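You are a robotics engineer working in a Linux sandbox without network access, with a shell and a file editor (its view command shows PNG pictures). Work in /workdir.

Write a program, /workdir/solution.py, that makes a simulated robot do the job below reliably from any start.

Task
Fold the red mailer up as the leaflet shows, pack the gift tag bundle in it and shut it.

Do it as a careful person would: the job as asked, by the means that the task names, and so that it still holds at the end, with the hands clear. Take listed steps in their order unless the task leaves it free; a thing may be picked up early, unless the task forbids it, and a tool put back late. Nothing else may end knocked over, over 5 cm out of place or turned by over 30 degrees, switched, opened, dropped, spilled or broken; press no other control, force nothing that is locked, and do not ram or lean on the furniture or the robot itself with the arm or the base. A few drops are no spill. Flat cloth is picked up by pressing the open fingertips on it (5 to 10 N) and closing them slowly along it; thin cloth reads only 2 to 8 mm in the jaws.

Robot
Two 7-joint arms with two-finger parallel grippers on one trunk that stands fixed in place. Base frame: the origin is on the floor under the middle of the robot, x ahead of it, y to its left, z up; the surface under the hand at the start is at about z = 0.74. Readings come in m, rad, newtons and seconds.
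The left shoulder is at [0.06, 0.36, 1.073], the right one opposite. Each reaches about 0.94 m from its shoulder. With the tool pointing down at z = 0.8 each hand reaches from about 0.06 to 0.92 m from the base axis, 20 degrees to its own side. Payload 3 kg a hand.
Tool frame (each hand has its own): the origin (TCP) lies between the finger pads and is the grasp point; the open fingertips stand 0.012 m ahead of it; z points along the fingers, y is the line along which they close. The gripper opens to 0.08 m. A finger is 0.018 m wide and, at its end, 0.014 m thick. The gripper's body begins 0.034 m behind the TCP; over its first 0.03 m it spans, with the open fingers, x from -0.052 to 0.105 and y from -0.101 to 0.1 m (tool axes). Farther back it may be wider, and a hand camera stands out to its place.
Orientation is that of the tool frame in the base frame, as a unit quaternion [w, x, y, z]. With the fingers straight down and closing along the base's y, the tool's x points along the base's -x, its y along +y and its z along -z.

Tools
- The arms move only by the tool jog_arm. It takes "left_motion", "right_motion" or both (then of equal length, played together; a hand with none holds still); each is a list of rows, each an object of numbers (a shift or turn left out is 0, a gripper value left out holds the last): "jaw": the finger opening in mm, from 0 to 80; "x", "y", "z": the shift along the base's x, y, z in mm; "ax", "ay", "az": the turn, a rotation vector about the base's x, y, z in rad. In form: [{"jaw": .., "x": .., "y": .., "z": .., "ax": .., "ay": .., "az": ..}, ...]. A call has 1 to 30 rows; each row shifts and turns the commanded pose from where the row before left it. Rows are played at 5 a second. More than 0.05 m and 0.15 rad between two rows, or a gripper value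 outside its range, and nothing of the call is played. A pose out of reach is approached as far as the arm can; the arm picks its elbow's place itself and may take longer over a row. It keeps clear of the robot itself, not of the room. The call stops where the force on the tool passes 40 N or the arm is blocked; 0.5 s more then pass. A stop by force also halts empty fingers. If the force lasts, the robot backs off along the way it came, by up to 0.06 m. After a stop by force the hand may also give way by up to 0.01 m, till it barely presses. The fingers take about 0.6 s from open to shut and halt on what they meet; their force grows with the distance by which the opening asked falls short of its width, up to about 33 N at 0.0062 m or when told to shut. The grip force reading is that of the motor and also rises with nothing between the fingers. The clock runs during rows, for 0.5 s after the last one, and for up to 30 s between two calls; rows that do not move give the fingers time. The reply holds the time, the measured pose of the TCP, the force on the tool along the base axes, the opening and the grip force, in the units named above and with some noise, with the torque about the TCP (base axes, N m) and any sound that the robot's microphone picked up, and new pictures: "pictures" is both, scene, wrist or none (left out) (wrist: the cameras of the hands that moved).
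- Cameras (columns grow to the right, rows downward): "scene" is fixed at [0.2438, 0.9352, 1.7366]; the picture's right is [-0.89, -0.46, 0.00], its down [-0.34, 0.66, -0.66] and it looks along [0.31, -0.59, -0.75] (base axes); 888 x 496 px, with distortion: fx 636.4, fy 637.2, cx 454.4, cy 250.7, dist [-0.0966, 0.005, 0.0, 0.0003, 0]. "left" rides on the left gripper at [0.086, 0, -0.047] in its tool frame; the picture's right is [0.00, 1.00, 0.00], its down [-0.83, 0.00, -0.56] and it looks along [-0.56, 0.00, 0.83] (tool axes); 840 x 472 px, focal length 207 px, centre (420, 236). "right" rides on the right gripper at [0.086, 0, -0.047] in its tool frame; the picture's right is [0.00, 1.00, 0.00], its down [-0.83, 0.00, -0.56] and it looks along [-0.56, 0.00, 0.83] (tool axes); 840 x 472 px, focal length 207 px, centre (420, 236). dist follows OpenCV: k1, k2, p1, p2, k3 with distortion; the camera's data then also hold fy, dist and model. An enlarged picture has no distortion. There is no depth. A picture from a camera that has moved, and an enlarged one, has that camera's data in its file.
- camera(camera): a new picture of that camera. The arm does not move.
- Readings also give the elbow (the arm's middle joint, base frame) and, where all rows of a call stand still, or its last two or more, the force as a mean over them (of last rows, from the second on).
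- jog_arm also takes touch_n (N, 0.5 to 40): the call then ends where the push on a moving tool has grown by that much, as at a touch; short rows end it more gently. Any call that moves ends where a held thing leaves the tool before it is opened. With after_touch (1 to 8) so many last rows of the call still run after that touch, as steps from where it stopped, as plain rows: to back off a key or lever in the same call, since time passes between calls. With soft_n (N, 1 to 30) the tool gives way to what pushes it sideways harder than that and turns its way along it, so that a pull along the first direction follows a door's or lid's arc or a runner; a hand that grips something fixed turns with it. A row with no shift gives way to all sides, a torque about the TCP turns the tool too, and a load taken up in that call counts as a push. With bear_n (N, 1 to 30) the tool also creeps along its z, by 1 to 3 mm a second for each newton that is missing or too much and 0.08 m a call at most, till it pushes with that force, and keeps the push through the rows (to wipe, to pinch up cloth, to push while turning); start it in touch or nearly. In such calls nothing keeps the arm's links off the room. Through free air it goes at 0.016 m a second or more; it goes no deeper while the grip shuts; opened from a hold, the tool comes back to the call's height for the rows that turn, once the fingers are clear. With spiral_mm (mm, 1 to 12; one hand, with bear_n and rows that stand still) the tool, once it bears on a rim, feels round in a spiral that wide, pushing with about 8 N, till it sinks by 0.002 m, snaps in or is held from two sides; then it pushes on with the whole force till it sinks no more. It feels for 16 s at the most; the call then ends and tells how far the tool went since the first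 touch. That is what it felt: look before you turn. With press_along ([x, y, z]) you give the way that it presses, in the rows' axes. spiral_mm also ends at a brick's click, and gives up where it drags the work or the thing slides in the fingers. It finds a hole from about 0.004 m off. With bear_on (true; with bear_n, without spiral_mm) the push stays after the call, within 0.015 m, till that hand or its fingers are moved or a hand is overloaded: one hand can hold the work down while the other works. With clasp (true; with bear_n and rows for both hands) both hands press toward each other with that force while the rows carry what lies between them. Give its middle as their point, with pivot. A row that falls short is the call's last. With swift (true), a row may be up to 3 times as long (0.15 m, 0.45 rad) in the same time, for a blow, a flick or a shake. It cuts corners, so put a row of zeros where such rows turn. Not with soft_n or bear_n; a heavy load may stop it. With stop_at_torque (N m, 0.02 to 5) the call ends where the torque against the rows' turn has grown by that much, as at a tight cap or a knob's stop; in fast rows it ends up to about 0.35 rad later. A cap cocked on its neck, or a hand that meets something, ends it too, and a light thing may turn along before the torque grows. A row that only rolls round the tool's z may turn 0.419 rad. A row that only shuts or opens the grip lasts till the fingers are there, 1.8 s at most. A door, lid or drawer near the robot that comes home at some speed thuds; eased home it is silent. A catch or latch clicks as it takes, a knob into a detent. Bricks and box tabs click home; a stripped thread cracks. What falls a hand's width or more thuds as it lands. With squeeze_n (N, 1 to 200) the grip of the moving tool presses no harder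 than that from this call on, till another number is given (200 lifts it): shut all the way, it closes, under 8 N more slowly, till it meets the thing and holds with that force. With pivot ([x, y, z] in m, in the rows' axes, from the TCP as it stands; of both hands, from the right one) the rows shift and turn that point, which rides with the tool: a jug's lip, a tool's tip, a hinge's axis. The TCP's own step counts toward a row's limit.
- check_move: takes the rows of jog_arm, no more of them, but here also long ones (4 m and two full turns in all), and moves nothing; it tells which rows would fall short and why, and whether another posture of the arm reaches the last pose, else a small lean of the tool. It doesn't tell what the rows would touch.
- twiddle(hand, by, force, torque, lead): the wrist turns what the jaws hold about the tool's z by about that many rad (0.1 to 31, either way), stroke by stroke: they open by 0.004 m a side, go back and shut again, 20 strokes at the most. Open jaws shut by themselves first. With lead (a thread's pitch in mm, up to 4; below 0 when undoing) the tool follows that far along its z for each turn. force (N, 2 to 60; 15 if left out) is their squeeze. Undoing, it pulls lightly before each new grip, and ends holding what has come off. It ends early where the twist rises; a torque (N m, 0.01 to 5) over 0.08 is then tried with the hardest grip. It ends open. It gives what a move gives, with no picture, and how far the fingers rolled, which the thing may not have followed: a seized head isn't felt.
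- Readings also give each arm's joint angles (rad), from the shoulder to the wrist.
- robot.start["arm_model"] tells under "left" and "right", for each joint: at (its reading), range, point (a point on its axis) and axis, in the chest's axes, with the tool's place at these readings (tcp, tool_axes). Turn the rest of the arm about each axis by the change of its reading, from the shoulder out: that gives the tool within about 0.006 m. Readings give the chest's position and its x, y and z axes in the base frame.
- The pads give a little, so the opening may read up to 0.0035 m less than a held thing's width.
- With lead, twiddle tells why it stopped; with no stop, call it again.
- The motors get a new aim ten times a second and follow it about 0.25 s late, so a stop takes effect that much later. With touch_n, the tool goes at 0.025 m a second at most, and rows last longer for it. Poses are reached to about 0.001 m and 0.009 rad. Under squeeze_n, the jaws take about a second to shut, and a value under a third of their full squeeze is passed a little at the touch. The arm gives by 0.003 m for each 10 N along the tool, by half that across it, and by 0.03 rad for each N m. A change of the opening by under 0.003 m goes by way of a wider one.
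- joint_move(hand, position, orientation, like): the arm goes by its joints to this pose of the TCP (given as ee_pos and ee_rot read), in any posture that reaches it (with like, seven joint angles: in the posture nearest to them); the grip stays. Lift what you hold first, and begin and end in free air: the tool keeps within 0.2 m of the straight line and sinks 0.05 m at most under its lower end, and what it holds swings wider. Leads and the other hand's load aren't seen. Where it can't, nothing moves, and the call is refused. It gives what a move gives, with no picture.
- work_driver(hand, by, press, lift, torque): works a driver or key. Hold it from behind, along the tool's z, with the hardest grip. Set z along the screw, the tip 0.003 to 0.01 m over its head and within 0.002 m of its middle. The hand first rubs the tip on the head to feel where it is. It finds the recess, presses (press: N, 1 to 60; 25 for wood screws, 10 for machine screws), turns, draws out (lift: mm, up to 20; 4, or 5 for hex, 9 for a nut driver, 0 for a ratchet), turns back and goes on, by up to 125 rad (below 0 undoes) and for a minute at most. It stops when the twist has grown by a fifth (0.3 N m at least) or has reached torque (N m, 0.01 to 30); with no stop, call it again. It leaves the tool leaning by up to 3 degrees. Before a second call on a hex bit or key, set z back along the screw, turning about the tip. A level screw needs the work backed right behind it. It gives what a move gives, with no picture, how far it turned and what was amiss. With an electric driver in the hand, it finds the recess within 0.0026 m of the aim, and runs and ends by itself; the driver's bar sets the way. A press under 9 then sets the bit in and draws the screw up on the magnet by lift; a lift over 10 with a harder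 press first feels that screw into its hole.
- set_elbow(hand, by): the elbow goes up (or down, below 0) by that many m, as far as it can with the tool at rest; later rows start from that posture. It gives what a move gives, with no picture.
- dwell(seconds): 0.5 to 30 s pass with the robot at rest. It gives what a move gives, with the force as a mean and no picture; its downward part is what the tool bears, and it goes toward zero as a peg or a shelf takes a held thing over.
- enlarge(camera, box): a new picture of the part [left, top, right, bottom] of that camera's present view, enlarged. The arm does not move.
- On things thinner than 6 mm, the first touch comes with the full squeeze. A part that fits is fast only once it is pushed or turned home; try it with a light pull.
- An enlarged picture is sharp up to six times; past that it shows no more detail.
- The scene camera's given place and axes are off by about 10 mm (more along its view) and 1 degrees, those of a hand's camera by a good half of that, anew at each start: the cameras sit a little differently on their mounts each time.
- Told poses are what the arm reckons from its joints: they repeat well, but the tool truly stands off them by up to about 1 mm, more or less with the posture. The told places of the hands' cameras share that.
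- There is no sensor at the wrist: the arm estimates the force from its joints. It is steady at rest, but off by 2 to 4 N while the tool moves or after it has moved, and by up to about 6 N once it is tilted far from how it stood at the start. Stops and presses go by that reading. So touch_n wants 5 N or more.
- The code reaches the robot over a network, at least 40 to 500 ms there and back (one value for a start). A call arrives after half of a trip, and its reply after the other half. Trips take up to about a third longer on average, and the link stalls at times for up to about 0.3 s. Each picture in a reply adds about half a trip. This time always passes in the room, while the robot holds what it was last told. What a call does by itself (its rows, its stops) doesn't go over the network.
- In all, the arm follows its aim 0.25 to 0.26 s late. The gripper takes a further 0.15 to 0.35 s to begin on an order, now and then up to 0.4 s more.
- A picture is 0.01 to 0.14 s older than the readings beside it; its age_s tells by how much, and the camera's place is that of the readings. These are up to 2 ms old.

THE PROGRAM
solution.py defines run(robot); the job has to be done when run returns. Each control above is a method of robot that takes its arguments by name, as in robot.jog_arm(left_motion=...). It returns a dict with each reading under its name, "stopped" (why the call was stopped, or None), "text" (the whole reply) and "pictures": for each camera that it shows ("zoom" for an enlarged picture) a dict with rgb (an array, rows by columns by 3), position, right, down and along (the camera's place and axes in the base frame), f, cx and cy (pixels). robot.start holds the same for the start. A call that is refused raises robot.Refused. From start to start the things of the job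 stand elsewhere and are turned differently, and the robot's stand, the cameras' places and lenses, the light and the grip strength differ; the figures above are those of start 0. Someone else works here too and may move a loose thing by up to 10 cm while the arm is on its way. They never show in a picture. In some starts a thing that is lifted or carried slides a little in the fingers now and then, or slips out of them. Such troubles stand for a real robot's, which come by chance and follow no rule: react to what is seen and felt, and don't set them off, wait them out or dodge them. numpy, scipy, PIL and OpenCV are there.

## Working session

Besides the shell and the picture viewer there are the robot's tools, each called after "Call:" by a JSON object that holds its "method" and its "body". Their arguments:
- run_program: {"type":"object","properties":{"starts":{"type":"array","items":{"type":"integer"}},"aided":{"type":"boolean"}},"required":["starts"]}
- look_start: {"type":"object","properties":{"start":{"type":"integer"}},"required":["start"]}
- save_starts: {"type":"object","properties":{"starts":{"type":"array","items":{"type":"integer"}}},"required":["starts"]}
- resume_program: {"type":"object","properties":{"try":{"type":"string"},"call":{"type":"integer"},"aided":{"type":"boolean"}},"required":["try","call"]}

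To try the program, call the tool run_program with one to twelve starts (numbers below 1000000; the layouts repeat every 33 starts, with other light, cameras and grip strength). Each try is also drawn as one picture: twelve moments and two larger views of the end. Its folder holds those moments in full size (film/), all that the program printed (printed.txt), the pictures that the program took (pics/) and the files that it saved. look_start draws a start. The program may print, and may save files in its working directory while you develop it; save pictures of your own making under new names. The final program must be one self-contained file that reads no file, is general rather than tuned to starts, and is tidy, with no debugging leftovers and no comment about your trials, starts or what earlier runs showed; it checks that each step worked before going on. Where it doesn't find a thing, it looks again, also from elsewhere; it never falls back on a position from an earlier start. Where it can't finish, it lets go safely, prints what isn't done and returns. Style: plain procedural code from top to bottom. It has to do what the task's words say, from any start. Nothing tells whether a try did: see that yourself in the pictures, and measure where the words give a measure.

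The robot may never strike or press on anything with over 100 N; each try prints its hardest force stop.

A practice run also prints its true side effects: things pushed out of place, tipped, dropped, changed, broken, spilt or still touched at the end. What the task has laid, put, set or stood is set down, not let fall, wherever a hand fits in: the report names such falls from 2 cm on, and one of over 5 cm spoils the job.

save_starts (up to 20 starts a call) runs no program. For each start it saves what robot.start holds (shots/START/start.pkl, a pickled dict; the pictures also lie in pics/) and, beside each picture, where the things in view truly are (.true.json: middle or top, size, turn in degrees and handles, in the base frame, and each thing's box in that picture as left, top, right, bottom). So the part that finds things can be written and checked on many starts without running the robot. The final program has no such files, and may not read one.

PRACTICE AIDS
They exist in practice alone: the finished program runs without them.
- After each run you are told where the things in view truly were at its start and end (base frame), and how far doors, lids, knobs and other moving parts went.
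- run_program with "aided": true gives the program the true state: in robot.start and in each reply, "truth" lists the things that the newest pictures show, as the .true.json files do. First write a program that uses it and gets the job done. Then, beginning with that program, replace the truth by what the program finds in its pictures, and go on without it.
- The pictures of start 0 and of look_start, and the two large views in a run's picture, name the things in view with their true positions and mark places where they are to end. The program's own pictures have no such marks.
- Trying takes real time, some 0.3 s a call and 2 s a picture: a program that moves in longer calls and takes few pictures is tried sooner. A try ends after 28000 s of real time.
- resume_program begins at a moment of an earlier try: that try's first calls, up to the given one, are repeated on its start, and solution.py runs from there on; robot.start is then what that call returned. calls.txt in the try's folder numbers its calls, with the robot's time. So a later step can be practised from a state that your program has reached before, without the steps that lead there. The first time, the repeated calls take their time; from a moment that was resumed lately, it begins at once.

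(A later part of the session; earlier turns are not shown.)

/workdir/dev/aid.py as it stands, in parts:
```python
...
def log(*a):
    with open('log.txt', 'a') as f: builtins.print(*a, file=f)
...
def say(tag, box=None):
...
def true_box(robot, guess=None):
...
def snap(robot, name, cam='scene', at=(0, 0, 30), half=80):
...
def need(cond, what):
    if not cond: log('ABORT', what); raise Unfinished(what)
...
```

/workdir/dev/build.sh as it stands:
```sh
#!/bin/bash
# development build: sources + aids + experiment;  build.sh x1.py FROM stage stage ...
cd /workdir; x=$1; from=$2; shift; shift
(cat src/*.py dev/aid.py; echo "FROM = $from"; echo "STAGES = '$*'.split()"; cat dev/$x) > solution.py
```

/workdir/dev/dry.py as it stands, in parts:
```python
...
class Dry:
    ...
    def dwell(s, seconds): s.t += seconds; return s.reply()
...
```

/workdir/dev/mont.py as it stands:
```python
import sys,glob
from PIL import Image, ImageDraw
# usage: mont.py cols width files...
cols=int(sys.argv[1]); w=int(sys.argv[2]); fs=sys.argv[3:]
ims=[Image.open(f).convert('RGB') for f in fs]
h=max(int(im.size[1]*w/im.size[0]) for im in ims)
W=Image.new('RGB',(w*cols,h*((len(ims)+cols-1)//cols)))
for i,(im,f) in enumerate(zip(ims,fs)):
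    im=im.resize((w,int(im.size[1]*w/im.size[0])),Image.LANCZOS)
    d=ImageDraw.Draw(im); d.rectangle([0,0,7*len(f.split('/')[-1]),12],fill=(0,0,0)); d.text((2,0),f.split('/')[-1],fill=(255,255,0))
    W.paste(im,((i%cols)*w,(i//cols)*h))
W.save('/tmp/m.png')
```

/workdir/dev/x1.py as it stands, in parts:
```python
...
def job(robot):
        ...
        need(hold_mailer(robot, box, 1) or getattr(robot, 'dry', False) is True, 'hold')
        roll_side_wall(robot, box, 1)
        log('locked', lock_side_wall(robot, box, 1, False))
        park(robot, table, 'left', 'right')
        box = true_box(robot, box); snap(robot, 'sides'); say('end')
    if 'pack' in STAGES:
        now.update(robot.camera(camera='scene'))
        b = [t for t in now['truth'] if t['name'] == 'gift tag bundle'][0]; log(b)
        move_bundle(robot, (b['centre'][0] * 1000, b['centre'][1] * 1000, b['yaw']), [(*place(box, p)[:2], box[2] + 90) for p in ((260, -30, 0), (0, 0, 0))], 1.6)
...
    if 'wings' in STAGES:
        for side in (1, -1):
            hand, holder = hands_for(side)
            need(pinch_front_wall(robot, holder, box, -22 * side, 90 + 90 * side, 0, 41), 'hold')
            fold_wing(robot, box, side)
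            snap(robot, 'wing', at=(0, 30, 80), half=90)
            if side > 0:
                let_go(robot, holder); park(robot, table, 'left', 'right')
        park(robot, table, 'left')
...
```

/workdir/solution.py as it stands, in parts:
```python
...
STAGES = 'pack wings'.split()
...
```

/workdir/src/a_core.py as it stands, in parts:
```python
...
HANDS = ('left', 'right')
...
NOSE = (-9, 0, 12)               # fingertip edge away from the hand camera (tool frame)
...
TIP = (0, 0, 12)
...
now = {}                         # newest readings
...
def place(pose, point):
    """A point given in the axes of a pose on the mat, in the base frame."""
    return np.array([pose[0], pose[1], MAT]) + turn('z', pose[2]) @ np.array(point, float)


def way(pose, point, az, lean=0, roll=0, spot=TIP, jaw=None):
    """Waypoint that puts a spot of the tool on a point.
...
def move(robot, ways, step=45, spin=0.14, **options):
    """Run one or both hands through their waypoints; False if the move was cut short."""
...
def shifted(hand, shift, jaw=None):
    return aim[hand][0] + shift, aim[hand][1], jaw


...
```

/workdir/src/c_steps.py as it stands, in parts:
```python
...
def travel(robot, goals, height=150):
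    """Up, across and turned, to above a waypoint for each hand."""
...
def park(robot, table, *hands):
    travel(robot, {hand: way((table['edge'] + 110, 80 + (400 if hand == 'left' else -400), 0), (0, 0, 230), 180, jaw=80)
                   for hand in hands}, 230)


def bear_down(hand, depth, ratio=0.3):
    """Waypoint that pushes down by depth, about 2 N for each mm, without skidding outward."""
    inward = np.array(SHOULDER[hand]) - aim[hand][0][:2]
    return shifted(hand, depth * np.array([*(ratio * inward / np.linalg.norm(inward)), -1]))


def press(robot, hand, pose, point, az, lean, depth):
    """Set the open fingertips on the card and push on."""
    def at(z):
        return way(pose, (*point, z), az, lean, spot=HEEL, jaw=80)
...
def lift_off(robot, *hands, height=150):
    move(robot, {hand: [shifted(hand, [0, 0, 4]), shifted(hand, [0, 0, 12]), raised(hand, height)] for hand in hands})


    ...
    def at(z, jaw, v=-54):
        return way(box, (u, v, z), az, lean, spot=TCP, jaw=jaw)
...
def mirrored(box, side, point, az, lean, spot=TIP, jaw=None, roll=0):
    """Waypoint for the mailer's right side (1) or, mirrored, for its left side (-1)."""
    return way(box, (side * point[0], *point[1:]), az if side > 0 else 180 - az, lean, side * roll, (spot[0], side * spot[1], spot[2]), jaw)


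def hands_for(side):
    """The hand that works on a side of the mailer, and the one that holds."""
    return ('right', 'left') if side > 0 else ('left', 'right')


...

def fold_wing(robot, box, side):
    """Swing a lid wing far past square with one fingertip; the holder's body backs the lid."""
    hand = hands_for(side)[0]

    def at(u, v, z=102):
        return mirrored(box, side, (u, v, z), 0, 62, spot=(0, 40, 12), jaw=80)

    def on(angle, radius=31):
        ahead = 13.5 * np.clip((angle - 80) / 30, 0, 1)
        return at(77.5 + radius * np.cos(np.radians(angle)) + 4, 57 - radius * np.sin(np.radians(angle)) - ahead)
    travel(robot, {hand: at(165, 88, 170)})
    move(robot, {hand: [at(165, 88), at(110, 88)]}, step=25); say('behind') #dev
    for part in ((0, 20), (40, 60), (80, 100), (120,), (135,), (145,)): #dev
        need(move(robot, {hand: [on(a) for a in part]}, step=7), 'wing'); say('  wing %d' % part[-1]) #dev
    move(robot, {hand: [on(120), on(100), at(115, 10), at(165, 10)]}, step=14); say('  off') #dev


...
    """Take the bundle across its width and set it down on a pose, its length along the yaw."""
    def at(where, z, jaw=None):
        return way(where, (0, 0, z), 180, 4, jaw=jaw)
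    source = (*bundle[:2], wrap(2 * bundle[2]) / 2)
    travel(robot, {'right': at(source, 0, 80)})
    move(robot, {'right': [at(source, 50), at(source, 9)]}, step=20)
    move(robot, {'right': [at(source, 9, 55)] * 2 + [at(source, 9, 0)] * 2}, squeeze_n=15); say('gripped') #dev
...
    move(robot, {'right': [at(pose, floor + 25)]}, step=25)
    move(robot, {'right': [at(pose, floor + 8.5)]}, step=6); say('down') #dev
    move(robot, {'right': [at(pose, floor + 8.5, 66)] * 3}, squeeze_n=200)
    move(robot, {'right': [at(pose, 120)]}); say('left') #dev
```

Call:
{"method": "resume_program", "body": {"try": "040_start15", "call": 215, "aided": true}}

```text
start 15: the program ran to its end; ended at 430 s after 35 calls; force stops 4, the hardest at 46 N; side effects: tag mailer right roll is still touched; gift tag bundle was let fall 4 cm into its place; picture: runs/041_start15/film.png
truly, at the start (base frame, m): red mailer middle [0.595, 0.052, 0.741], turned -17.0 degrees; gift tag bundle middle [0.664, -0.204, 0.751], turned 82.0 degrees; red mailer inside top [0.596, 0.056, 0.742], turned -17.0 degrees; red mailer lid middle [0.64, 0.201, 0.741], turned to -0.0 degrees (shut 90.0, open 0.0); red mailer back wall middle [0.618, 0.127, 0.741], turned to -0.0 degrees (shut 90.0, open 0.0); red mailer left lid wing middle [0.549, 0.231, 0.741], turned to 0.0 degrees (shut 90.0, open 0.0); red mailer left back ear middle [0.515, 0.156, 0.741], turned to 0.0 degrees (shut 90.0, open 0.0); red mailer tuck flap middle [0.662, 0.272, 0.741], turned to -0.0 degrees (shut 90.0, open 0.0); red mailer right lid wing middle [0.733, 0.175, 0.741], turned to 0.0 degrees (shut 90.0, open 0.0); red mailer right back ear middle [0.719, 0.094, 0.741], turned to 0.0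 degrees (shut 90.0, open 0.0); red mailer left outer wall middle [0.489, 0.084, 0.741], turned to -0.0 degrees (shut 90.0, open 0.0); red mailer left wall top middle [0.463, 0.092, 0.741], turned to 0.0 degrees (shut 90.0, open 0.0); red mailer left inner wall middle [0.437, 0.1, 0.741], turned to 0.0 degrees (shut 90.0, open 0.0); red mailer right outer wall middle [0.701, 0.02, 0.741], turned to -0.0 degrees (shut 90.0, open 0.0); red mailer front wall middle [0.572, -0.023, 0.741], turned to 0.0 degrees (shut 90.0, open 0.0); red mailer right wall top middle [0.727, 0.012, 0.741], turned to 0.0 degrees (shut 90.0, open 0.0)
truly, at the end (base frame, m): red mailer middle [0.638, 0.129, 0.741], turned -91.0 degrees; gift tag bundle middle [0.644, 0.076, 0.753], turned 0.0 degrees; red mailer inside top [0.642, 0.129, 0.742], turned -91.0 degrees; red mailer right wall top middle [0.636, 0.045, 0.791], turned to 96.6 degrees (shut 90.0, open 0.0); red mailer right inner wall middle [0.636, 0.047, 0.766], turned to 83.6 degrees (shut 90.0, open 0.0); red mailer right outer wall middle [0.636, 0.043, 0.766], turned to 89.5 degrees (shut 90.0, open 0.0); red mailer right back ear middle [0.668, 0.045, 0.766], turned to 89.4 degrees (shut 90.0, open 0.0); red mailer front wall middle [0.585, 0.13, 0.766], turned to 91.5 degrees (shut 90.0, open 0.0); red mailer right lid wing middle [0.701, 0.031, 0.845], turned to 0.1 degrees (shut 90.0, open 0.0); red mailer back wall middle [0.693, 0.128, 0.766], turned to 85.9 degrees (shut 90.0, open 0.0); red mailer lid middle [0.703, 0.127, 0.843], turned to -4.9 degrees (shut 90.0, open 0.0); red mailer left front ear middle [0.61, 0.213, 0.764], turned to 89.5 degrees (shut 90.0, open 0.0); red mailer left wall top middle [0.639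, 0.212, 0.792], turned to 87.7 degrees (shut 90.0, open 0.0); red mailer left inner wall middle [0.639, 0.21, 0.767], turned to 91.5 degrees (shut 90.0, open 0.0); red mailer left outer wall middle [0.639, 0.215, 0.767], turned to 89.4 degrees (shut 90.0, open 0.0); red mailer tuck flap middle [0.714, 0.126, 0.916], turned to 0.3 degrees (shut 90.0, open 0.0)
truly, parts that move: red mailer lid turns from 90 (shut) to 0 (open) degrees: -0 at the start, -4.9 to -0 on the way, -4.9 at the end; red mailer back wall turns from 90 (shut) to 0 (open) degrees: -0 at the start, -0 to 85.9 on the way, 85.9 at the end; red mailer left lid wing turns from 90 (shut) to 0 (open) degrees: 0 at the start, 0 to 0.1 on the way, 0.1 at the end; red mailer left back ear turns from 90 (shut) to 0 (open) degrees: 0 at the start, 0 to 89.4 on the way, 89.4 at the end; red mailer tuck flap turns from 90 (shut) to 0 (open) degrees: -0 at the start, -0 to 0.3 on the way, 0.3 at the end; red mailer right lid wing turns from 90 (shut) to 0 (open) degrees: 0 at the start, -0.1 to 0.1 on the way, 0.1 at the end; red mailer right back ear turns from 90 (shut) to 0 (open) degrees: 0 at the start, 0 to 89.5 on the way, 89.4 at the end; red mailer left outer wall turns from 90 (shut) to 0 (open) degrees: -0 at the start, -0 to 89.4 on the way, 89.4 at the end
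hold
```

```bash
cd /workdir; cat > dev/lg.sh <<'E'
#!/bin/bash
d=$(ls -d /workdir/runs/*|tail -1); cat $d/log.txt|sed -E 's/ [lr](be|fe|iwa|owa|wat)=(8[789]|9[0123])//g'|cut -c1-${1:-200}; tail -3 $d/printed.txt | grep -v "^$" | cut -c1-200
E
chmod +x dev/lg.sh; dev/lg.sh; d=$(ls -d runs/*|tail -1); python dev/mont.py 2 600 $d/0*.png
```

```text
true box [638.0 72.0 -90.0] 
{'name': 'gift tag bundle', 'centre': [0.742, -0.183, 0.751], 'size': [0.081, 0.049, 0.022], 'yaw': 89.0, 'tilt': 0, 'foot_top_z': [0.74, 0.761]}
gripped #220 t=377 L[-408.3 -137.0 229.2] f[-2 -0 0] R[255.6 103.7 8.8] f[1 1 -1] w48.6 | bwa=86 fwa=90 l=-4 [0.0 0.0 1.0] y0 t0
over #222 t=382 L[-408.2 -137.1 229.3] f[-1 2 2] R[1.0 -0.5 98.1] f[2 2 -1] w48.6 | bwa=86 fwa=90 l=-4 [-62.0 -15.0 1.0] y8 t0
STOPPED stopped in row 3 (right hand): the force on the tool passed 
STOPPED stopped in row 6 (right hand): the force on the tool passed 
down #224 t=385 L[-408.2 -137.0 229.2] f[-2 -0 1] R[-2.6 3.3 45.6] f[1 0 2] w52.2 | bwa=86 fwa=90 l=-4 riwa=84 rwat=97 [-63.0 -14.0 1.0] y8 t0
left #226 t=387 L[-408.3 -136.8 229.1] f[-4 -1 -0] R[0.2 0.5 118.9] f[1 1 -1] | bwa=86 fwa=90 l=-4 riwa=84 rwat=97 [-59.0 -6.0 1.0] y2 t0
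pinched #233 t=399 L[-22.2 -53.9 29.0] f[-1 -1 1] w1.8 R[392.3 -137.9 229.5] f[1 1 -1] | bwa=86 fwa=90 l=-4 riwa=84 rwat=97 [-57.0 0.0 1.0] y0 t0
behind #235 t=404 L[-22.3 -53.8 29.1] f[-1 0 1] w1.8 R[111.5 127.6 101.4] f[3 0 -2] | bwa=86 fwa=90 l=-4 riwa=84 rwat=97 [-57.0 0.0 1.0] y0 t0
  wing 20 #236 t=407 L[-22.2 -53.9 29.0] f[-2 -0 1] w1.8 R[112.1 86.2 101.3] f[3 -0 -1] | bwa=86 fwa=90 l=-4 riwa=84 rwat=97 [-57.0 0.0 1.0] y0 t0
  wing 60 #237 t=408 L[-22.1 -53.9 29.1] f[-2 -0 1] w1.8 R[98.2 69.3 102.3] f[2 -1 -2] | bwa=86 fwa=90 l=-4 riwa=84 rwat=97 [-57.0 0.0 1.0] y0 t0
  wing 100 #238 t=410 L[-22.2 -53.9 29.1] f[-2 -1 1] w1.8 R[77.3 56.9 102.3] f[3 -1 -3] | bwa=86 fwa=90 l=-4 riwa=84 rwat=97 [-57.0 0.0 1.0] y0 t0
  wing 120 #239 t=411 L[-22.1 -53.8 29.1] f[-2 -0 2] w1.8 R[66.6 56.1 101.9] f[3 -1 -0] | bwa=86 fwa=90 l=-4 riwa=84 rwat=97 [-57.0 0.0 1.0] y0 t0
  wing 135 #240 t=412 L[-22.2 -53.9 29.1] f[-1 0 2] w1.8 R[60.6 60.9 101.5] f[3 -1 -3] | bwa=86 fwa=90 l=-4 riwa=84 rwat=97 [-57.0 0.0 1.0] y0 t0
  wing 145 #241 t=413 L[-22.1 -53.9 29.1] f[-1 -0 1] w1.8 R[57.0 64.7 101.4] f[3 -2 -2] | bwa=86 fwa=90 l=-4 riwa=84 rwat=96 [-57.0 0.0 1.0] y0 t0
  off #242 t=415 L[-22.2 -53.9 29.1] f[-1 -0 2] w1.8 R[165.6 49.9 101.7] f[2 -2 -2] | bwa=86 fwa=90 l=-4 riwa=84 rwat=96 [-57.0 0.0 1.0] y0 t0
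STOPPED stopped in row 5 (right hand): the force on the tool passed 
STOPPED stopped in row 2 (right hand): the force on the tool passed 
pinched #250 t=430 L[-407.5 -138.3 229.8] f[-1 -0 3] R[20.3 -40.8 52.4] f[1 2 4] | bwa=86 fwa=92 l=-5 riwa=84 rwat=97 [-57.0 0.0 1.0] y-1 t0
ABORT hold
hold
```

```bash
cd /workdir; python - <<'E'
s=open('src/c_steps.py').read()
s=s.replace("def move_bundle(robot, bundle, pose, floor):","def move_bundle(robot, bundle, route, floor):")
s=s.replace("""    travel(robot, {'right': at(pose, 0)}, 110); say('over') #dev
""","""    for pose in route:
        travel(robot, {'right': at(pose, 0)}, 105); say('over') #dev
""")
open('src/c_steps.py','w').write(s)
s=open('dev/x1.py').read()
s=s.replace("(*place(box, (0, 1, 0))[:2], box[2] + 90), 1.6)","[(*place(box, p)[:2], box[2] + 90) for p in ((260, -30, 0), (0, 0, 0))], 1.6)")
s=s.replace("""        park(robot, table, 'right'); snap(robot, 'packed')
""","""        park(robot, table, 'right'); snap(robot, 'packed'); box = true_box(robot, box)
""")
open('dev/x1.py','w').write(s)
E
grep -n "def move_bundle" -A18 src/c_steps.py; dev/build.sh x1.py 215 pack wings
```

```text
288:def move_bundle(robot, bundle, route, floor):
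289-    """Take the bundle across its width and set it down on a pose, its length along the yaw."""
290-    def at(where, z, jaw=None):
291-        return way(where, (0, 0, z), 180, 4, jaw=jaw)
292-    source = (*bundle[:2], wrap(2 * bundle[2]) / 2)
293-    travel(robot, {'right': at(source, 0, 80)})
294-    move(robot, {'right': [at(source, 50), at(source, 9)]}, step=20)
295-    move(robot, {'right': [at(source, 9, 55)] * 2 + [at(source, 9, 0)] * 2}, squeeze_n=15); say('gripped') #dev
296-    for pose in route:
297-        travel(robot, {'right': at(pose, 0)}, 105); say('over') #dev
298-    move(robot, {'right': [at(pose, floor + 25)]}, step=25)
299-    move(robot, {'right': [at(pose, floor + 8.5)]}, step=6); say('down') #dev
300-    move(robot, {'right': [at(pose, floor + 8.5, 66)] * 3}, squeeze_n=200)
301-    move(robot, {'right': [at(pose, 120)]}); say('left') #dev
```

Call:
{"method": "resume_program", "body": {"try": "040_start15", "call": 215, "aided": true}}

```text
start 15: the program ran to its end; ended at 467 s after 56 calls; force stops 0; side effects: none; picture: runs/042_start15/film.png
truly, at the start (base frame, m): red mailer middle [0.595, 0.052, 0.741], turned -17.0 degrees; gift tag bundle middle [0.664, -0.204, 0.751], turned 82.0 degrees; red mailer inside top [0.596, 0.056, 0.742], turned -17.0 degrees; red mailer lid middle [0.64, 0.201, 0.741], turned to -0.0 degrees (shut 90.0, open 0.0); red mailer back wall middle [0.618, 0.127, 0.741], turned to -0.0 degrees (shut 90.0, open 0.0); red mailer left lid wing middle [0.549, 0.231, 0.741], turned to 0.0 degrees (shut 90.0, open 0.0); red mailer left back ear middle [0.515, 0.156, 0.741], turned to 0.0 degrees (shut 90.0, open 0.0); red mailer tuck flap middle [0.662, 0.272, 0.741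], turned to -0.0 degrees (shut 90.0, open 0.0); red mailer right lid wing middle [0.733, 0.175, 0.741], turned to 0.0 degrees (shut 90.0, open 0.0); red mailer right back ear middle [0.719, 0.094, 0.741], turned to 0.0 degrees (shut 90.0, open 0.0); red mailer left outer wall middle [0.489, 0.084, 0.741], turned to -0.0 degrees (shut 90.0, open 0.0); red mailer left wall top middle [0.463, 0.092, 0.741], turned to 0.0 degrees (shut 90.0, open 0.0); red mailer left inner wall middle [0.437, 0.1, 0.741], turned to 0.0 degrees (shut 90.0, open 0.0); red mailer right outer wall middle [0.701, 0.02, 0.741], turned to -0.0 degrees (shut 90.0, open 0.0); red mailer front wall middle [0.572, -0.023, 0.741], turned to 0.0 degrees (shut 90.0, open 0.0); red mailer right wall top middle [0.727, 0.012, 0.741], turned to 0.0 degrees (shut 90.0, open 0.0)
truly, at the end (base frame, m): red mailer middle [0.559, 0.038, 0.741], turned 0.0 degrees; gift tag bundle middle [0.559, 0.038, 0.753], turned 90.0 degrees; red mailer inside top [0.559, 0.042, 0.742], turned 0.0 degrees; lamp post middle [0.517, 0.755, 0.778], turned -90.0 degrees; brush tree middle [0.612, 0.735, 0.78], turned -90.0 degrees; reindeer hind leg middle [0.602, -0.59, 0.754], turned -90.0 degrees; red mailer front wall middle [0.559, -0.015, 0.766], turned to 90.4 degrees (shut 90.0, open 0.0); brush tree middle [0.697, 0.725, 0.78], turned -90.0 degrees; red mailer tuck flap middle [0.559, 0.105, 0.917], turned to 0.3 degrees (shut 90.0, open 0.0); red mailer left front ear middle [0.475, 0.008, 0.764], turned to 89.5 degrees (shut 90.0, open 0.0); red mailer left wall top middle [0.475, 0.038, 0.791], turned to 87.7 degrees (shut 90.0, open 0.0); red mailer lid middle [0.559, 0.099, 0.843], turned to -1.9 degrees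 (shut 90.0, open 0.0); reindeer foreleg middle [0.602, -0.647, 0.754], turned -90.0 degrees; red mailer left inner wall middle [0.478, 0.038, 0.767], turned to 91.5 degrees (shut 90.0, open 0.0); red mailer left outer wall middle [0.473, 0.038, 0.766], turned to 89.4 degrees (shut 90.0, open 0.0); red mailer left lid wing middle [0.473, 0.082, 0.847], turned to 64.6 degrees (shut 90.0, open 0.0)
truly, parts that move: red mailer lid turns from 90 (shut) to 0 (open) degrees: -0 at the start, -5.1 to 12.6 on the way, -1.9 at the end; red mailer back wall turns from 90 (shut) to 0 (open) degrees: -0 at the start, -0 to 87 on the way, 87 at the end; red mailer left lid wing turns from 90 (shut) to 0 (open) degrees: 0 at the start, 0 to 125.1 on the way, 64.6 at the end; red mailer left back ear turns from 90 (shut) to 0 (open) degrees: 0 at the start, 0 to 89.4 on the way, 89.4 at the end; red mailer tuck flap turns from 90 (shut) to 0 (open) degrees: -0 at the start, -0 to 0.3 on the way, 0.3 at the end; red mailer right lid wing turns from 90 (shut) to 0 (open) degrees: 0 at the start, -0.1 to 128.1 on the way, 65.2 at the end; red mailer right back ear turns from 90 (shut) to 0 (open) degrees: 0 at the start, 0 to 89.4 on the way, 89.4 at the end; red mailer left outer wall turns from 90 (shut) to 0 (open) degrees: -0 at the start, -0 to 89.4 on the way, 89.4 at the end
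```

```bash
cd /workdir; dev/lg.sh; d=$(ls -d runs/*|tail -1); python dev/mont.py 2 600 $d/0*.png
```

```text
true box [638.0 72.0 -90.0] 
{'name': 'gift tag bundle', 'centre': [0.742, -0.183, 0.751], 'size': [0.081, 0.049, 0.022], 'yaw': 89.0, 'tilt': 0, 'foot_top_z': [0.74, 0.761]}
gripped #220 t=377 L[-408.3 -137.0 229.2] f[-1 -0 0] R[255.6 103.7 8.8] f[1 1 -1] w48.6 | bwa=86 fwa=90 l=-4 [0.0 0.0 1.0] y0 t0
over #222 t=382 L[-408.3 -136.9 229.1] f[-1 1 1] R[260.4 -29.5 92.8] f[2 2 -1] w48.6 | bwa=86 fwa=90 l=-4 [0.0 0.0 1.0] y0 t0
over #223 t=383 L[-408.3 -137.1 229.3] f[-2 0 -0] R[-0.4 0.0 93.0] f[1 1 -2] w48.6 | bwa=86 fwa=90 l=-4 [0.0 0.0 1.0] y0 t0
down #225 t=386 L[-408.2 -137.0 229.2] f[-3 -1 0] R[0.8 0.5 10.9] f[1 1 0] w48.6 | bwa=86 fwa=90 l=-4 [0.0 0.0 1.0] y0 t0
left #227 t=389 L[-408.2 -136.8 229.1] f[-2 0 -0] R[1.6 0.3 119.4] f[1 0 -1] | bwa=86 fwa=90 l=-4 [0.0 0.0 1.0] y0 t0
true box [638.0 72.0 -90.0] off [0.0 0.0 0.0]
pinched #235 t=401 L[-22.0 -53.9 28.5] f[-2 -1 1] w1.8 | bwa=86 fwa=90 l=-4 [0.0 0.0 1.0] y0 t0
behind #237 t=406 L[-21.7 -53.8 28.5] f[-2 -1 1] w1.8 R[111.6 129.0 102.4] f[2 -1 -3] | bwa=86 fwa=90 [1.0 -0.0 1.0] y0 t0
  wing 20 #238 t=408 L[-21.7 -54.0 28.5] f[-2 -2 0] w1.8 R[112.0 86.8 102.0] f[2 1 -2] | bwa=87 fwa=90 l=13 rlwi=22 [1.0 -0.0 2.0] y-1 t1
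  wing 60 #239 t=410 L[-21.8 -53.9 28.5] f[-2 -3 1] w1.8 R[98.5 69.9 101.7] f[4 0 -3] | fwa=90 l=12 rlwi=63 [1.0 -0.0 2.0] y-1 t1
  wing 100 #240 t=411 L[-22.0 -53.8 28.5] f[-2 -1 2] w1.8 R[77.4 57.3 102.7] f[3 -2 -3] | fwa=90 l=8 rlwi=100 [0.0 0.0 2.0] y0 t1
  wing 120 #241 t=412 L[-21.8 -53.8 28.4] f[-2 -1 1] w1.8 R[67.4 56.3 102.6] f[4 -0 -1] | fwa=90 l=5 rlwi=113 [0.0 0.0 1.0] y0 t0
  wing 135 #242 t=414 L[-21.9 -53.8 28.4] f[-2 -1 2] w1.8 R[60.8 61.5 102.9] f[4 -1 -2] | fwa=90 l=2 rlwi=123 [0.0 0.0 1.0] y0 t0
  wing 145 #243 t=414 L[-21.7 -53.8 28.5] f[-2 -1 1] w1.8 R[57.8 65.8 102.5] f[4 -1 -3] | fwa=90 rlwi=128 [0.0 0.0 1.0] y0 t0
  off #244 t=417 L[-21.8 -53.8 28.5] f[-1 -1 2] w1.8 R[165.9 49.9 102.4] f[2 -2 -3] | bwa=87 fwa=90 rlwi=65 [1.0 -0.0 1.0] y0 t0
pinched #252 t=432 L[-407.2 -137.6 229.8] f[-1 -2 3] R[23.4 -54.1 29.3] f[2 2 -2] w1.8 | bwa=87 fwa=90 l=-2 rlwi=65 [-0.0 -1.0 1.0] y0 t0
behind #254 t=438 L[-109.3 127.5 102.3] f[-1 0 1] R[23.3 -54.4 29.3] f[1 1 -1] w1.8 | bwa=87 fwa=90 l=-2 rlwi=65 [-0.0 -1.0 1.0] y0 t0
  wing 20 #255 t=440 L[-109.8 87.0 102.0] f[-2 3 -2] R[22.9 -54.5 29.5] f[1 -1 -0] w1.8 | bwa=87 fwa=90 l=12 llwi=23 rlwi=65 [-1.0 -1.0 2.0] y1 t1
  wing 60 #256 t=441 L[-96.6 70.1 101.7] f[-3 1 -0] R[23.3 -54.1 29.4] f[1 -1 1] w1.8 | bwa=87 fwa=90 l=11 llwi=65 rlwi=65 [0.0 0.0 2.0] y0 t1
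  wing 100 #257 t=443 L[-76.2 57.5 102.1] f[-3 3 0] R[23.5 -54.1 29.3] f[1 -0 -2] w1.8 | bwa=87 fwa=90 l=7 llwi=102 [-0.0 -1.0 2.0] y0 t1
  wing 120 #258 t=444 L[-65.1 56.8 102.2] f[-2 2 -1] R[23.3 -54.1 29.3] f[2 1 -2] w1.8 | bwa=87 fwa=90 l=5 llwi=116 [-0.0 -1.0 2.0] y0 t1
  wing 135 #259 t=445 L[-58.5 61.1 102.0] f[-1 1 -1] R[23.4 -54.1 29.3] f[1 1 -2] w1.8 | bwa=87 fwa=90 l=2 llwi=125 [1.0 -1.0 1.0] y0 t0
  wing 145 #260 t=446 L[-55.3 65.2 101.9] f[-3 -1 -2] R[23.1 -54.1 29.3] f[1 1 -2] w1.8 | bwa=87 fwa=90 l=-5 llwi=120 [-0.0 -1.0 1.0] y0 t0
  off #261 t=448 L[-163.5 49.5 102.1] f[-0 0 -1] R[23.2 -54.1 29.3] f[2 1 -0] w1.8 | bwa=87 fwa=90 l=-2 llwi=65 rlwi=65 [-0.0 -1.0 1.0] y0 t0
true box [558.9 38.2 0.1] off [-1.1 -1.8 0.1]
end #270 t=467 | fwa=90 l=-2 llwi=65 [0.1 -0.2 1.0] y-0 t0
```

View /tmp/m.png

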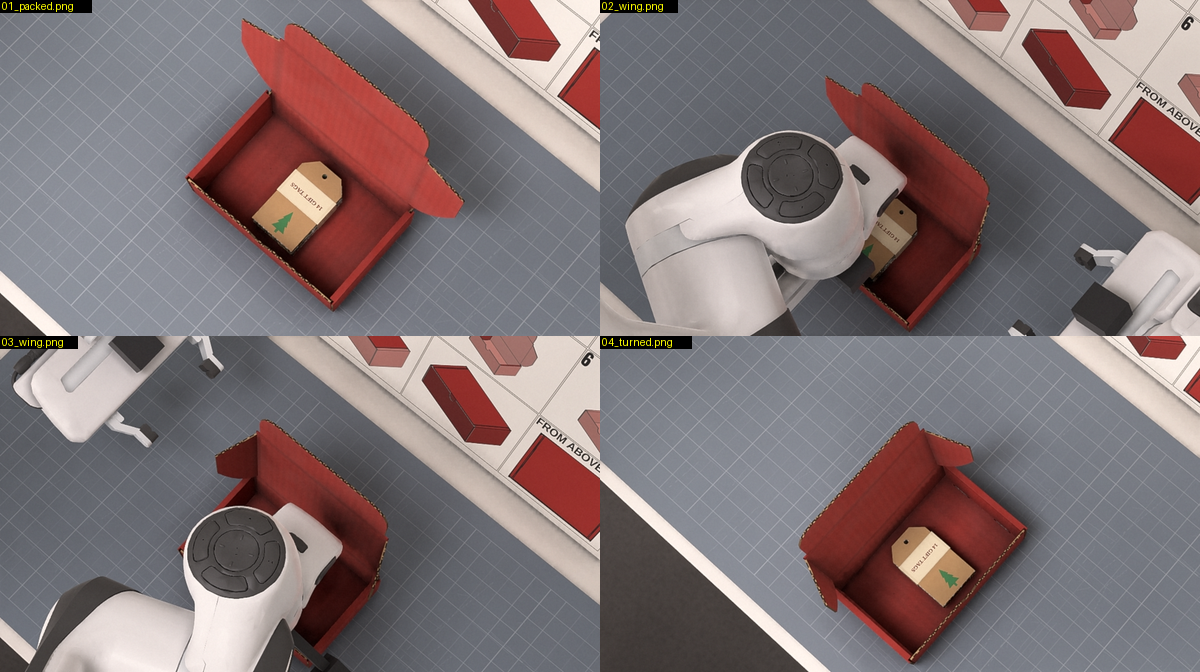

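```bash
cd /workdir; cat >> src/c_steps.py <<'E'


def shut_lid(robot, box):
    """Lower the lid, bend the tuck flap over the front wall, lift it in behind that and press."""
    def front(v, z, lean=30):
        return way(box, (0, v, z), -90, lean, spot=NOSE, jaw=80)

    def back(v, z, lean=26, spot=NOSE):
        return way(box, (0, v, z), 90, lean, spot=spot, jaw=80)

    def on(angle, radius=37):
        return back(53.5 - radius * np.cos(np.radians(angle)), 51.6 + radius * np.sin(np.radians(angle)), 26 + angle / 4.5)
    travel(robot, {'left': back(110, 0, 47), 'right': front(-100, 0, 40)})
    move(robot, {'left': [back(110, 88, 47), back(75, 88, 47)], 'right': [front(-75, 42, 40), front(-56, 42, 40)]}, step=20); say('ready') #dev
    for part in ((95, 80), (65,), (50,), (38,)): #dev
        need(move(robot, {'left': [on(a) for a in part]}, step=5), 'lid'); say('  lid %d' % part[-1]) #dev
    move(robot, {'right': [front(-135, 42, 40), front(-135, 80)]})
    for part in ((25,), (12,), (0,)): #dev
        need(move(robot, {'left': [on(a) for a in part]}, step=5), 'lid'); say('  lid %d' % part[-1]) #dev
    snap(robot, 'down', at=(0, 0, 50), half=70) #dev
    move(robot, {'right': [front(-76, 90), front(-76, 58)]}, step=20); say('take over') #dev
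    move(robot, {'left': [shifted('left', [0, 0, 12]), back(53.5, 62, spot=TIP), back(53.5, 52, spot=TIP)]}, step=10)
    move(robot, {'left': [bear_down('left', 9)]}, step=3); say('anchor') #dev
    for part in ([front(-76, 50), front(-72, 42)], [front(-66, 38)], [front(-59, 41)], [front(-55, 50)], [front(-52, 59)], [front(-48, 68)], [front(-42, 75)], [front(-40, 66)], [front(-44, 56)]): #dev
        need(move(robot, {'right': part}, step=4), 'flap'); say('  flap') #dev
    snap(robot, 'tucked', cam='right', at=(0, -53, 55), half=150) #dev
    move(robot, {'right': [front(-62, 60), front(-62, 110), front(-30, 110)]}, step=20); say('released') #dev
    for z in (70, 60, 54, 50): #dev
        move(robot, {'right': [way(box, (0, -38, z), -90, 10, jaw=80)]}, step=5); say('  press') #dev
    now.update(robot.dwell(seconds=8))
    lift_off(robot, *HANDS); say('done') #dev
E
cat >> dev/x1.py <<'E'
    if 'lid' in STAGES:
        shut_lid(robot, box)
        park(robot, table, 'left', 'right'); now.update(robot.dwell(seconds=8))
        box = true_box(robot, box); say('end'); snap(robot, 'shut', at=(0, 0, 30), half=60)
E
dev/build.sh x1.py 270 lid
```

```text
(no output)
```

Call:
{"method": "resume_program", "body": {"try": "042_start15", "call": 270, "aided": true}}

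```text
start 15: the program ran to its end; ended at 491 s after 17 calls; force stops 1, the hardest at 44 N; side effects: tag mailer front is still touched; picture: runs/043_start15/film.png
truly, at the start (base frame, m): red mailer middle [0.595, 0.052, 0.741], turned -17.0 degrees; gift tag bundle middle [0.664, -0.204, 0.751], turned 82.0 degrees; red mailer inside top [0.596, 0.056, 0.742], turned -17.0 degrees; red mailer lid middle [0.64, 0.201, 0.741], turned to -0.0 degrees (shut 90.0, open 0.0); red mailer back wall middle [0.618, 0.127, 0.741], turned to -0.0 degrees (shut 90.0, open 0.0); red mailer left lid wing middle [0.549, 0.231, 0.741], turned to 0.0 degrees (shut 90.0, open 0.0); red mailer left back ear middle [0.515, 0.156, 0.741], turned to 0.0 degrees (shut 90.0, open 0.0); red mailer tuck flap middle [0.662, 0.272, 0.741], turned to -0.0 degrees (shut 90.0, open 0.0); red mailer right lid wing middle [0.733, 0.175, 0.741], turned to 0.0 degrees (shut 90.0, open 0.0); red mailer right back ear middle [0.719, 0.094, 0.741], turned to 0.0 degrees (shut 90.0, open 0.0); red mailer left outer wall middle [0.489, 0.084, 0.741], turned to -0.0 degrees (shut 90.0, open 0.0); red mailer left wall top middle [0.463, 0.092, 0.741], turned to 0.0 degrees (shut 90.0, open 0.0); red mailer left inner wall middle [0.437, 0.1, 0.741], turned to 0.0 degrees (shut 90.0, open 0.0); red mailer right outer wall middle [0.701, 0.02, 0.741], turned to -0.0 degrees (shut 90.0, open 0.0); red mailer front wall middle [0.572, -0.023, 0.741], turned to 0.0 degrees (shut 90.0, open 0.0); red mailer right wall top middle [0.727, 0.012, 0.741], turned to 0.0 degrees (shut 90.0, open 0.0)
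truly, at the end (base frame, m): red mailer middle [0.559, 0.001, 0.741], turned 0.0 degrees; gift tag bundle middle [0.56, 0.0, 0.753], turned 90.0 degrees; red mailer inside top [0.559, 0.005, 0.742], turned 0.0 degrees; red mailer front wall middle [0.559, -0.052, 0.766], turned to 91.5 degrees (shut 90.0, open 0.0); red mailer back wall middle [0.559, 0.054, 0.766], turned to 91.5 degrees (shut 90.0, open 0.0); red mailer lid middle [0.559, 0.04, 0.842], turned to 13.4 degrees (shut 90.0, open 0.0); red mailer right front ear middle [0.643, -0.029, 0.764], turned to 89.5 degrees (shut 90.0, open 0.0); red mailer right wall top middle [0.643, 0.001, 0.791], turned to 97.0 degrees (shut 90.0, open 0.0); red mailer left front ear middle [0.476, -0.029, 0.764], turned to 89.5 degrees (shut 90.0, open 0.0); red mailer right inner wall middle [0.64, 0.001, 0.766], turned to 82.1 degrees (shut 90.0, open 0.0); red mailer left wall top middle [0.475, 0.001, 0.791], turned to 97.0 degrees (shut 90.0, open 0.0); red mailer right outer wall middle [0.645, 0.001, 0.766], turned to 89.5 degrees (shut 90.0, open 0.0); red mailer left inner wall middle [0.478, 0.001, 0.766], turned to 82.2 degrees (shut 90.0, open 0.0); red mailer left outer wall middle [0.473, 0.001, 0.766], turned to 89.5 degrees (shut 90.0, open 0.0); red mailer right back ear middle [0.643, 0.031, 0.764], turned to 89.5 degrees (shut 90.0, open 0.0); red mailer right lid wing middle [0.645, 0.023, 0.839], turned to 62.0 degrees (shut 90.0, open 0.0)
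truly, parts that move: red mailer lid turns from 90 (shut) to 0 (open) degrees: -0 at the start, -5.1 to 30.5 on the way, 13.4 at the end; red mailer back wall turns from 90 (shut) to 0 (open) degrees: -0 at the start, -0 to 91.6 on the way, 91.5 at the end; red mailer left lid wing turns from 90 (shut) to 0 (open) degrees: 0 at the start, 0 to 125.1 on the way, 61.5 at the end; red mailer left back ear turns from 90 (shut) to 0 (open) degrees: 0 at the start, 0 to 89.5 on the way, 89.5 at the end; red mailer tuck flap turns from 90 (shut) to 0 (open) degrees: -0 at the start, -0 to 0.3 on the way, 0.2 at the end; red mailer right lid wing turns from 90 (shut) to 0 (open) degrees: 0 at the start, -0.1 to 128.1 on the way, 62 at the end; red mailer right back ear turns from 90 (shut) to 0 (open) degrees: 0 at the start, 0 to 89.5 on the way, 89.5 at the end; red mailer left outer wall turns from 90 (shut) to 0 (open) degrees: -0 at the start, -0 to 89.5 on the way, 89.5 at the end
flap
```

```bash
cd /workdir; dev/lg.sh; d=$(ls -d runs/*|tail -1); python dev/mont.py 2 600 $d/0*.png
```

```text
true box [558.9 38.2 0.1] 
ready #273 t=473 L[0.1 80.1 80.4] f[1 2 1] R[1.1 -62.1 36.9] f[-1 -2 -1] | bwa=87 fwa=90 l=-2 llwi=65 rlwi=65 [0.1 -0.2 1.0] y-0 t0
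  lid 80 #274 t=475 L[-0.3 53.8 80.9] f[1 3 -0] R[1.1 -62.5 37.1] f[-1 -4 -2] | bwa=88 fwa=90 l=13 llwi=65 rlwi=65 [0.1 -1.2 1.0] y-0 t0
  lid 65 #275 t=476 L[0.4 44.6 78.7] f[1 6 1] R[1.1 -62.6 37.2] f[-1 -4 -2] | bwa=92 fwa=90 l=21 llwi=65 rlwi=65 [0.1 -1.2 1.0] y-0 t0
  lid 50 #276 t=477 L[1.5 40.0 77.3] f[-2 12 8] R[1.7 -64.2 37.5] f[-0 -8 -2] | bwa=92 fwa=91 l=26 llwi=63 rlwi=64 [1.1 -3.2 1.0] y-0 t0
  lid 38 #277 t=478 L[1.8 37.2 76.2] f[-5 17 17] R[1.8 -64.7 37.6] f[1 -8 -1] | bwa=92 fwa=91 l=30 liwa=82 llwi=63 lwat=98 riwa=82 rlwi=64 rwat=98 [1.1 -4.2 1.0] y-0 t0
  lid 25 #279 t=481 L[0.1 26.5 62.0] f[-1 2 3] R[1.5 -141.7 76.4] f[-0 -2 -1] | bwa=92 fwa=91 l=15 liwa=82 llwi=62 lwat=97 riwa=82 rlwi=62 rwat=97 [0.0 -30.2 1.0] y-0 t0
  lid 12 #280 t=482 L[0.2 24.0 54.4] f[-1 1 2] R[1.5 -141.7 76.4] f[0 -2 -1] | bwa=92 fwa=91 l=15 liwa=82 llwi=62 lwat=97 riwa=82 rlwi=62 rwat=97 [0.0 -35.2 1.0] y-0 t0
  lid 0 #281 t=483 L[-0.5 24.0 47.3] f[1 3 5] R[1.5 -141.6 76.4] f[-1 -2 -0] | bwa=92 fwa=91 l=14 liwa=82 llwi=62 lwat=97 riwa=82 rlwi=62 rwat=97 [0.0 -37.2 1.0] y-0 t0
take over #284 t=485 L[-0.6 23.7 47.0] f[0 1 3] R[1.5 -82.4 55.4] f[-1 -1 3] | bwa=92 fwa=92 l=14 liwa=82 llwi=62 lwat=97 riwa=82 rlwi=62 rwat=97 [0.0 -37.2 1.0] y-0 t0
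anchor #286 t=489 L[-2.4 54.2 42.1] f[-0 1 2] R[1.6 -82.5 55.4] f[-2 -1 2] | bwa=92 fwa=92 l=14 liwa=82 llwi=62 lwat=97 riwa=82 rlwi=62 rwat=97 [0.0 -37.2 1.0] y-0 t0
STOPPED stopped in row 5 (right hand): the force on the tool passed 
ABORT flap
flap
```

```bash
cd /workdir; python - <<'E'
s=open('src/c_steps.py').read()
i=s.index("def fold_wing"); j=s.index("def move_bundle")
s=s[:i]+'''def fold_wing(robot, box, side):
    """Swing a lid wing round with one fingertip, then squeeze it flat so that it stays square."""
    hand = hands_for(side)[0]

    def at(u, v, z=102, jaw=80):
        return mirrored(box, side, (u, v, z), 0, 62, spot=(0, jaw / 2, 12), jaw=jaw)

    def on(angle):
        return at(80 + 29 * np.cos(np.radians(angle)), 57 - 29 * np.sin(np.radians(angle)))
    travel(robot, {hand: at(165, 88, 170)})
    move(robot, {hand: [at(165, 88), at(110, 88)]}, step=25); say('behind') #dev
    for part in ((0, 20, 40, 60), (80, 100), (120, 140)): #dev
        need(move(robot, {hand: [on(a) for a in part]}, step=7), 'wing'); say('  wing %d' % part[-1]) #dev
    for v, jaw in ((41, 50), (46, 28), (51, 13), (56, 0)): #dev
        move(robot, {hand: [at(55, v, jaw=jaw)] * 3}); say('  squeeze') #dev
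    move(robot, {hand: [at(55, 56, jaw=0)] * 5})
    move(robot, {hand: [at(55, 42, jaw=30)] * 2 + [at(60, 20, jaw=70)] * 2}); say('  open') #dev
    move(robot, {hand: [at(80, 2), at(115, 0), at(165, 0)]}, step=14); say('  off') #dev


'''+s[j:]
open('src/c_steps.py','w').write(s)
E
sed -n 226,234p runs/042_start15/calls.txt; dev/build.sh x1.py 231 wings lid
```

```text
226 387.6 s jog_arm
227 388.8 s jog_arm
228 390.1 s jog_arm
229 393.3 s jog_arm
230 393.4 s camera
231 393.7 s enlarge
232 394.1 s camera
233 397.3 s jog_arm
234 399.1 s jog_arm
```

Call:
{"method": "resume_program", "body": {"try": "042_start15", "call": 231, "aided": true}}

```text
start 15: the program ran to its end; ended at 545 s after 83 calls; force stops 0; side effects: none; picture: runs/044_start15/film.png
truly, at the start (base frame, m): red mailer middle [0.595, 0.052, 0.741], turned -17.0 degrees; gift tag bundle middle [0.664, -0.204, 0.751], turned 82.0 degrees; red mailer inside top [0.596, 0.056, 0.742], turned -17.0 degrees; red mailer lid middle [0.64, 0.201, 0.741], turned to -0.0 degrees (shut 90.0, open 0.0); red mailer back wall middle [0.618, 0.127, 0.741], turned to -0.0 degrees (shut 90.0, open 0.0); red mailer left lid wing middle [0.549, 0.231, 0.741], turned to 0.0 degrees (shut 90.0, open 0.0); red mailer left back ear middle [0.515, 0.156, 0.741], turned to 0.0 degrees (shut 90.0, open 0.0); red mailer tuck flap middle [0.662, 0.272, 0.741], turned to -0.0 degrees (shut 90.0, open 0.0); red mailer right lid wing middle [0.733, 0.175, 0.741], turned to 0.0 degrees (shut 90.0, open 0.0); red mailer right back ear middle [0.719, 0.094, 0.741], turned to 0.0 degrees (shut 90.0, open 0.0); red mailer left outer wall middle [0.489, 0.084, 0.741], turned to -0.0 degrees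 (shut 90.0, open 0.0); red mailer left wall top middle [0.463, 0.092, 0.741], turned to 0.0 degrees (shut 90.0, open 0.0); red mailer left inner wall middle [0.437, 0.1, 0.741], turned to 0.0 degrees (shut 90.0, open 0.0); red mailer right outer wall middle [0.701, 0.02, 0.741], turned to -0.0 degrees (shut 90.0, open 0.0); red mailer front wall middle [0.572, -0.023, 0.741], turned to 0.0 degrees (shut 90.0, open 0.0); red mailer right wall top middle [0.727, 0.012, 0.741], turned to 0.0 degrees (shut 90.0, open 0.0)
truly, at the end (base frame, m): red mailer middle [0.561, 0.039, 0.741], turned 1.0 degrees; gift tag bundle middle [0.562, 0.04, 0.753], turned 90.0 degrees; red mailer inside top [0.561, 0.043, 0.742], turned 1.0 degrees; red mailer tuck flap middle [0.562, -0.017, 0.846], turned to 43.0 degrees (shut 90.0, open 0.0); lamp post middle [0.517, 0.755, 0.778], turned -90.0 degrees; brush tree middle [0.612, 0.735, 0.78], turned -90.0 degrees; reindeer hind leg middle [0.602, -0.59, 0.754], turned -90.0 degrees; red mailer front wall middle [0.562, -0.014, 0.766], turned to 91.5 degrees (shut 90.0, open 0.0); brush tree middle [0.697, 0.725, 0.78], turned -90.0 degrees; red mailer left front ear middle [0.478, 0.008, 0.764], turned to 89.5 degrees (shut 90.0, open 0.0); red mailer left lid wing middle [0.486, 0.035, 0.806], turned to 97.4 degrees (shut 90.0, open 0.0); red mailer lid middle [0.561, 0.048, 0.82], turned to 54.5 degrees (shut 90.0, open 0.0); red mailer left wall top middle [0.477, 0.038, 0.791], turned to 87.6 degrees (shut 90.0, open 0.0); reindeer foreleg middle [0.602, -0.647, 0.754], turned -90.0 degrees; red mailer left inner wall middle [0.48, 0.038, 0.767], turned to 91.6 degrees (shut 90.0, open 0.0); red mailer left outer wall middle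 [0.475, 0.038, 0.766], turned to 89.5 degrees (shut 90.0, open 0.0)
truly, parts that move: red mailer lid turns from 90 (shut) to 0 (open) degrees: -0 at the start, -8.1 to 88 on the way, 54.5 at the end; red mailer back wall turns from 90 (shut) to 0 (open) degrees: -0 at the start, -0 to 91.6 on the way, 91.6 at the end; red mailer left lid wing turns from 90 (shut) to 0 (open) degrees: 0 at the start, 0 to 172 on the way, 97.4 at the end; red mailer left back ear turns from 90 (shut) to 0 (open) degrees: 0 at the start, 0 to 89.5 on the way, 89.5 at the end; red mailer tuck flap turns from 90 (shut) to 0 (open) degrees: -0 at the start, -0 to 96.1 on the way, 43 at the end; red mailer right lid wing turns from 90 (shut) to 0 (open) degrees: 0 at the start, -0.1 to 172 on the way, 96.1 at the end; red mailer right back ear turns from 90 (shut) to 0 (open) degrees: 0 at the start, 0 to 89.5 on the way, 89.5 at the end; red mailer left outer wall turns from 90 (shut) to 0 (open) degrees: -0 at the start, -0 to 89.5 on the way, 89.5 at the end
```

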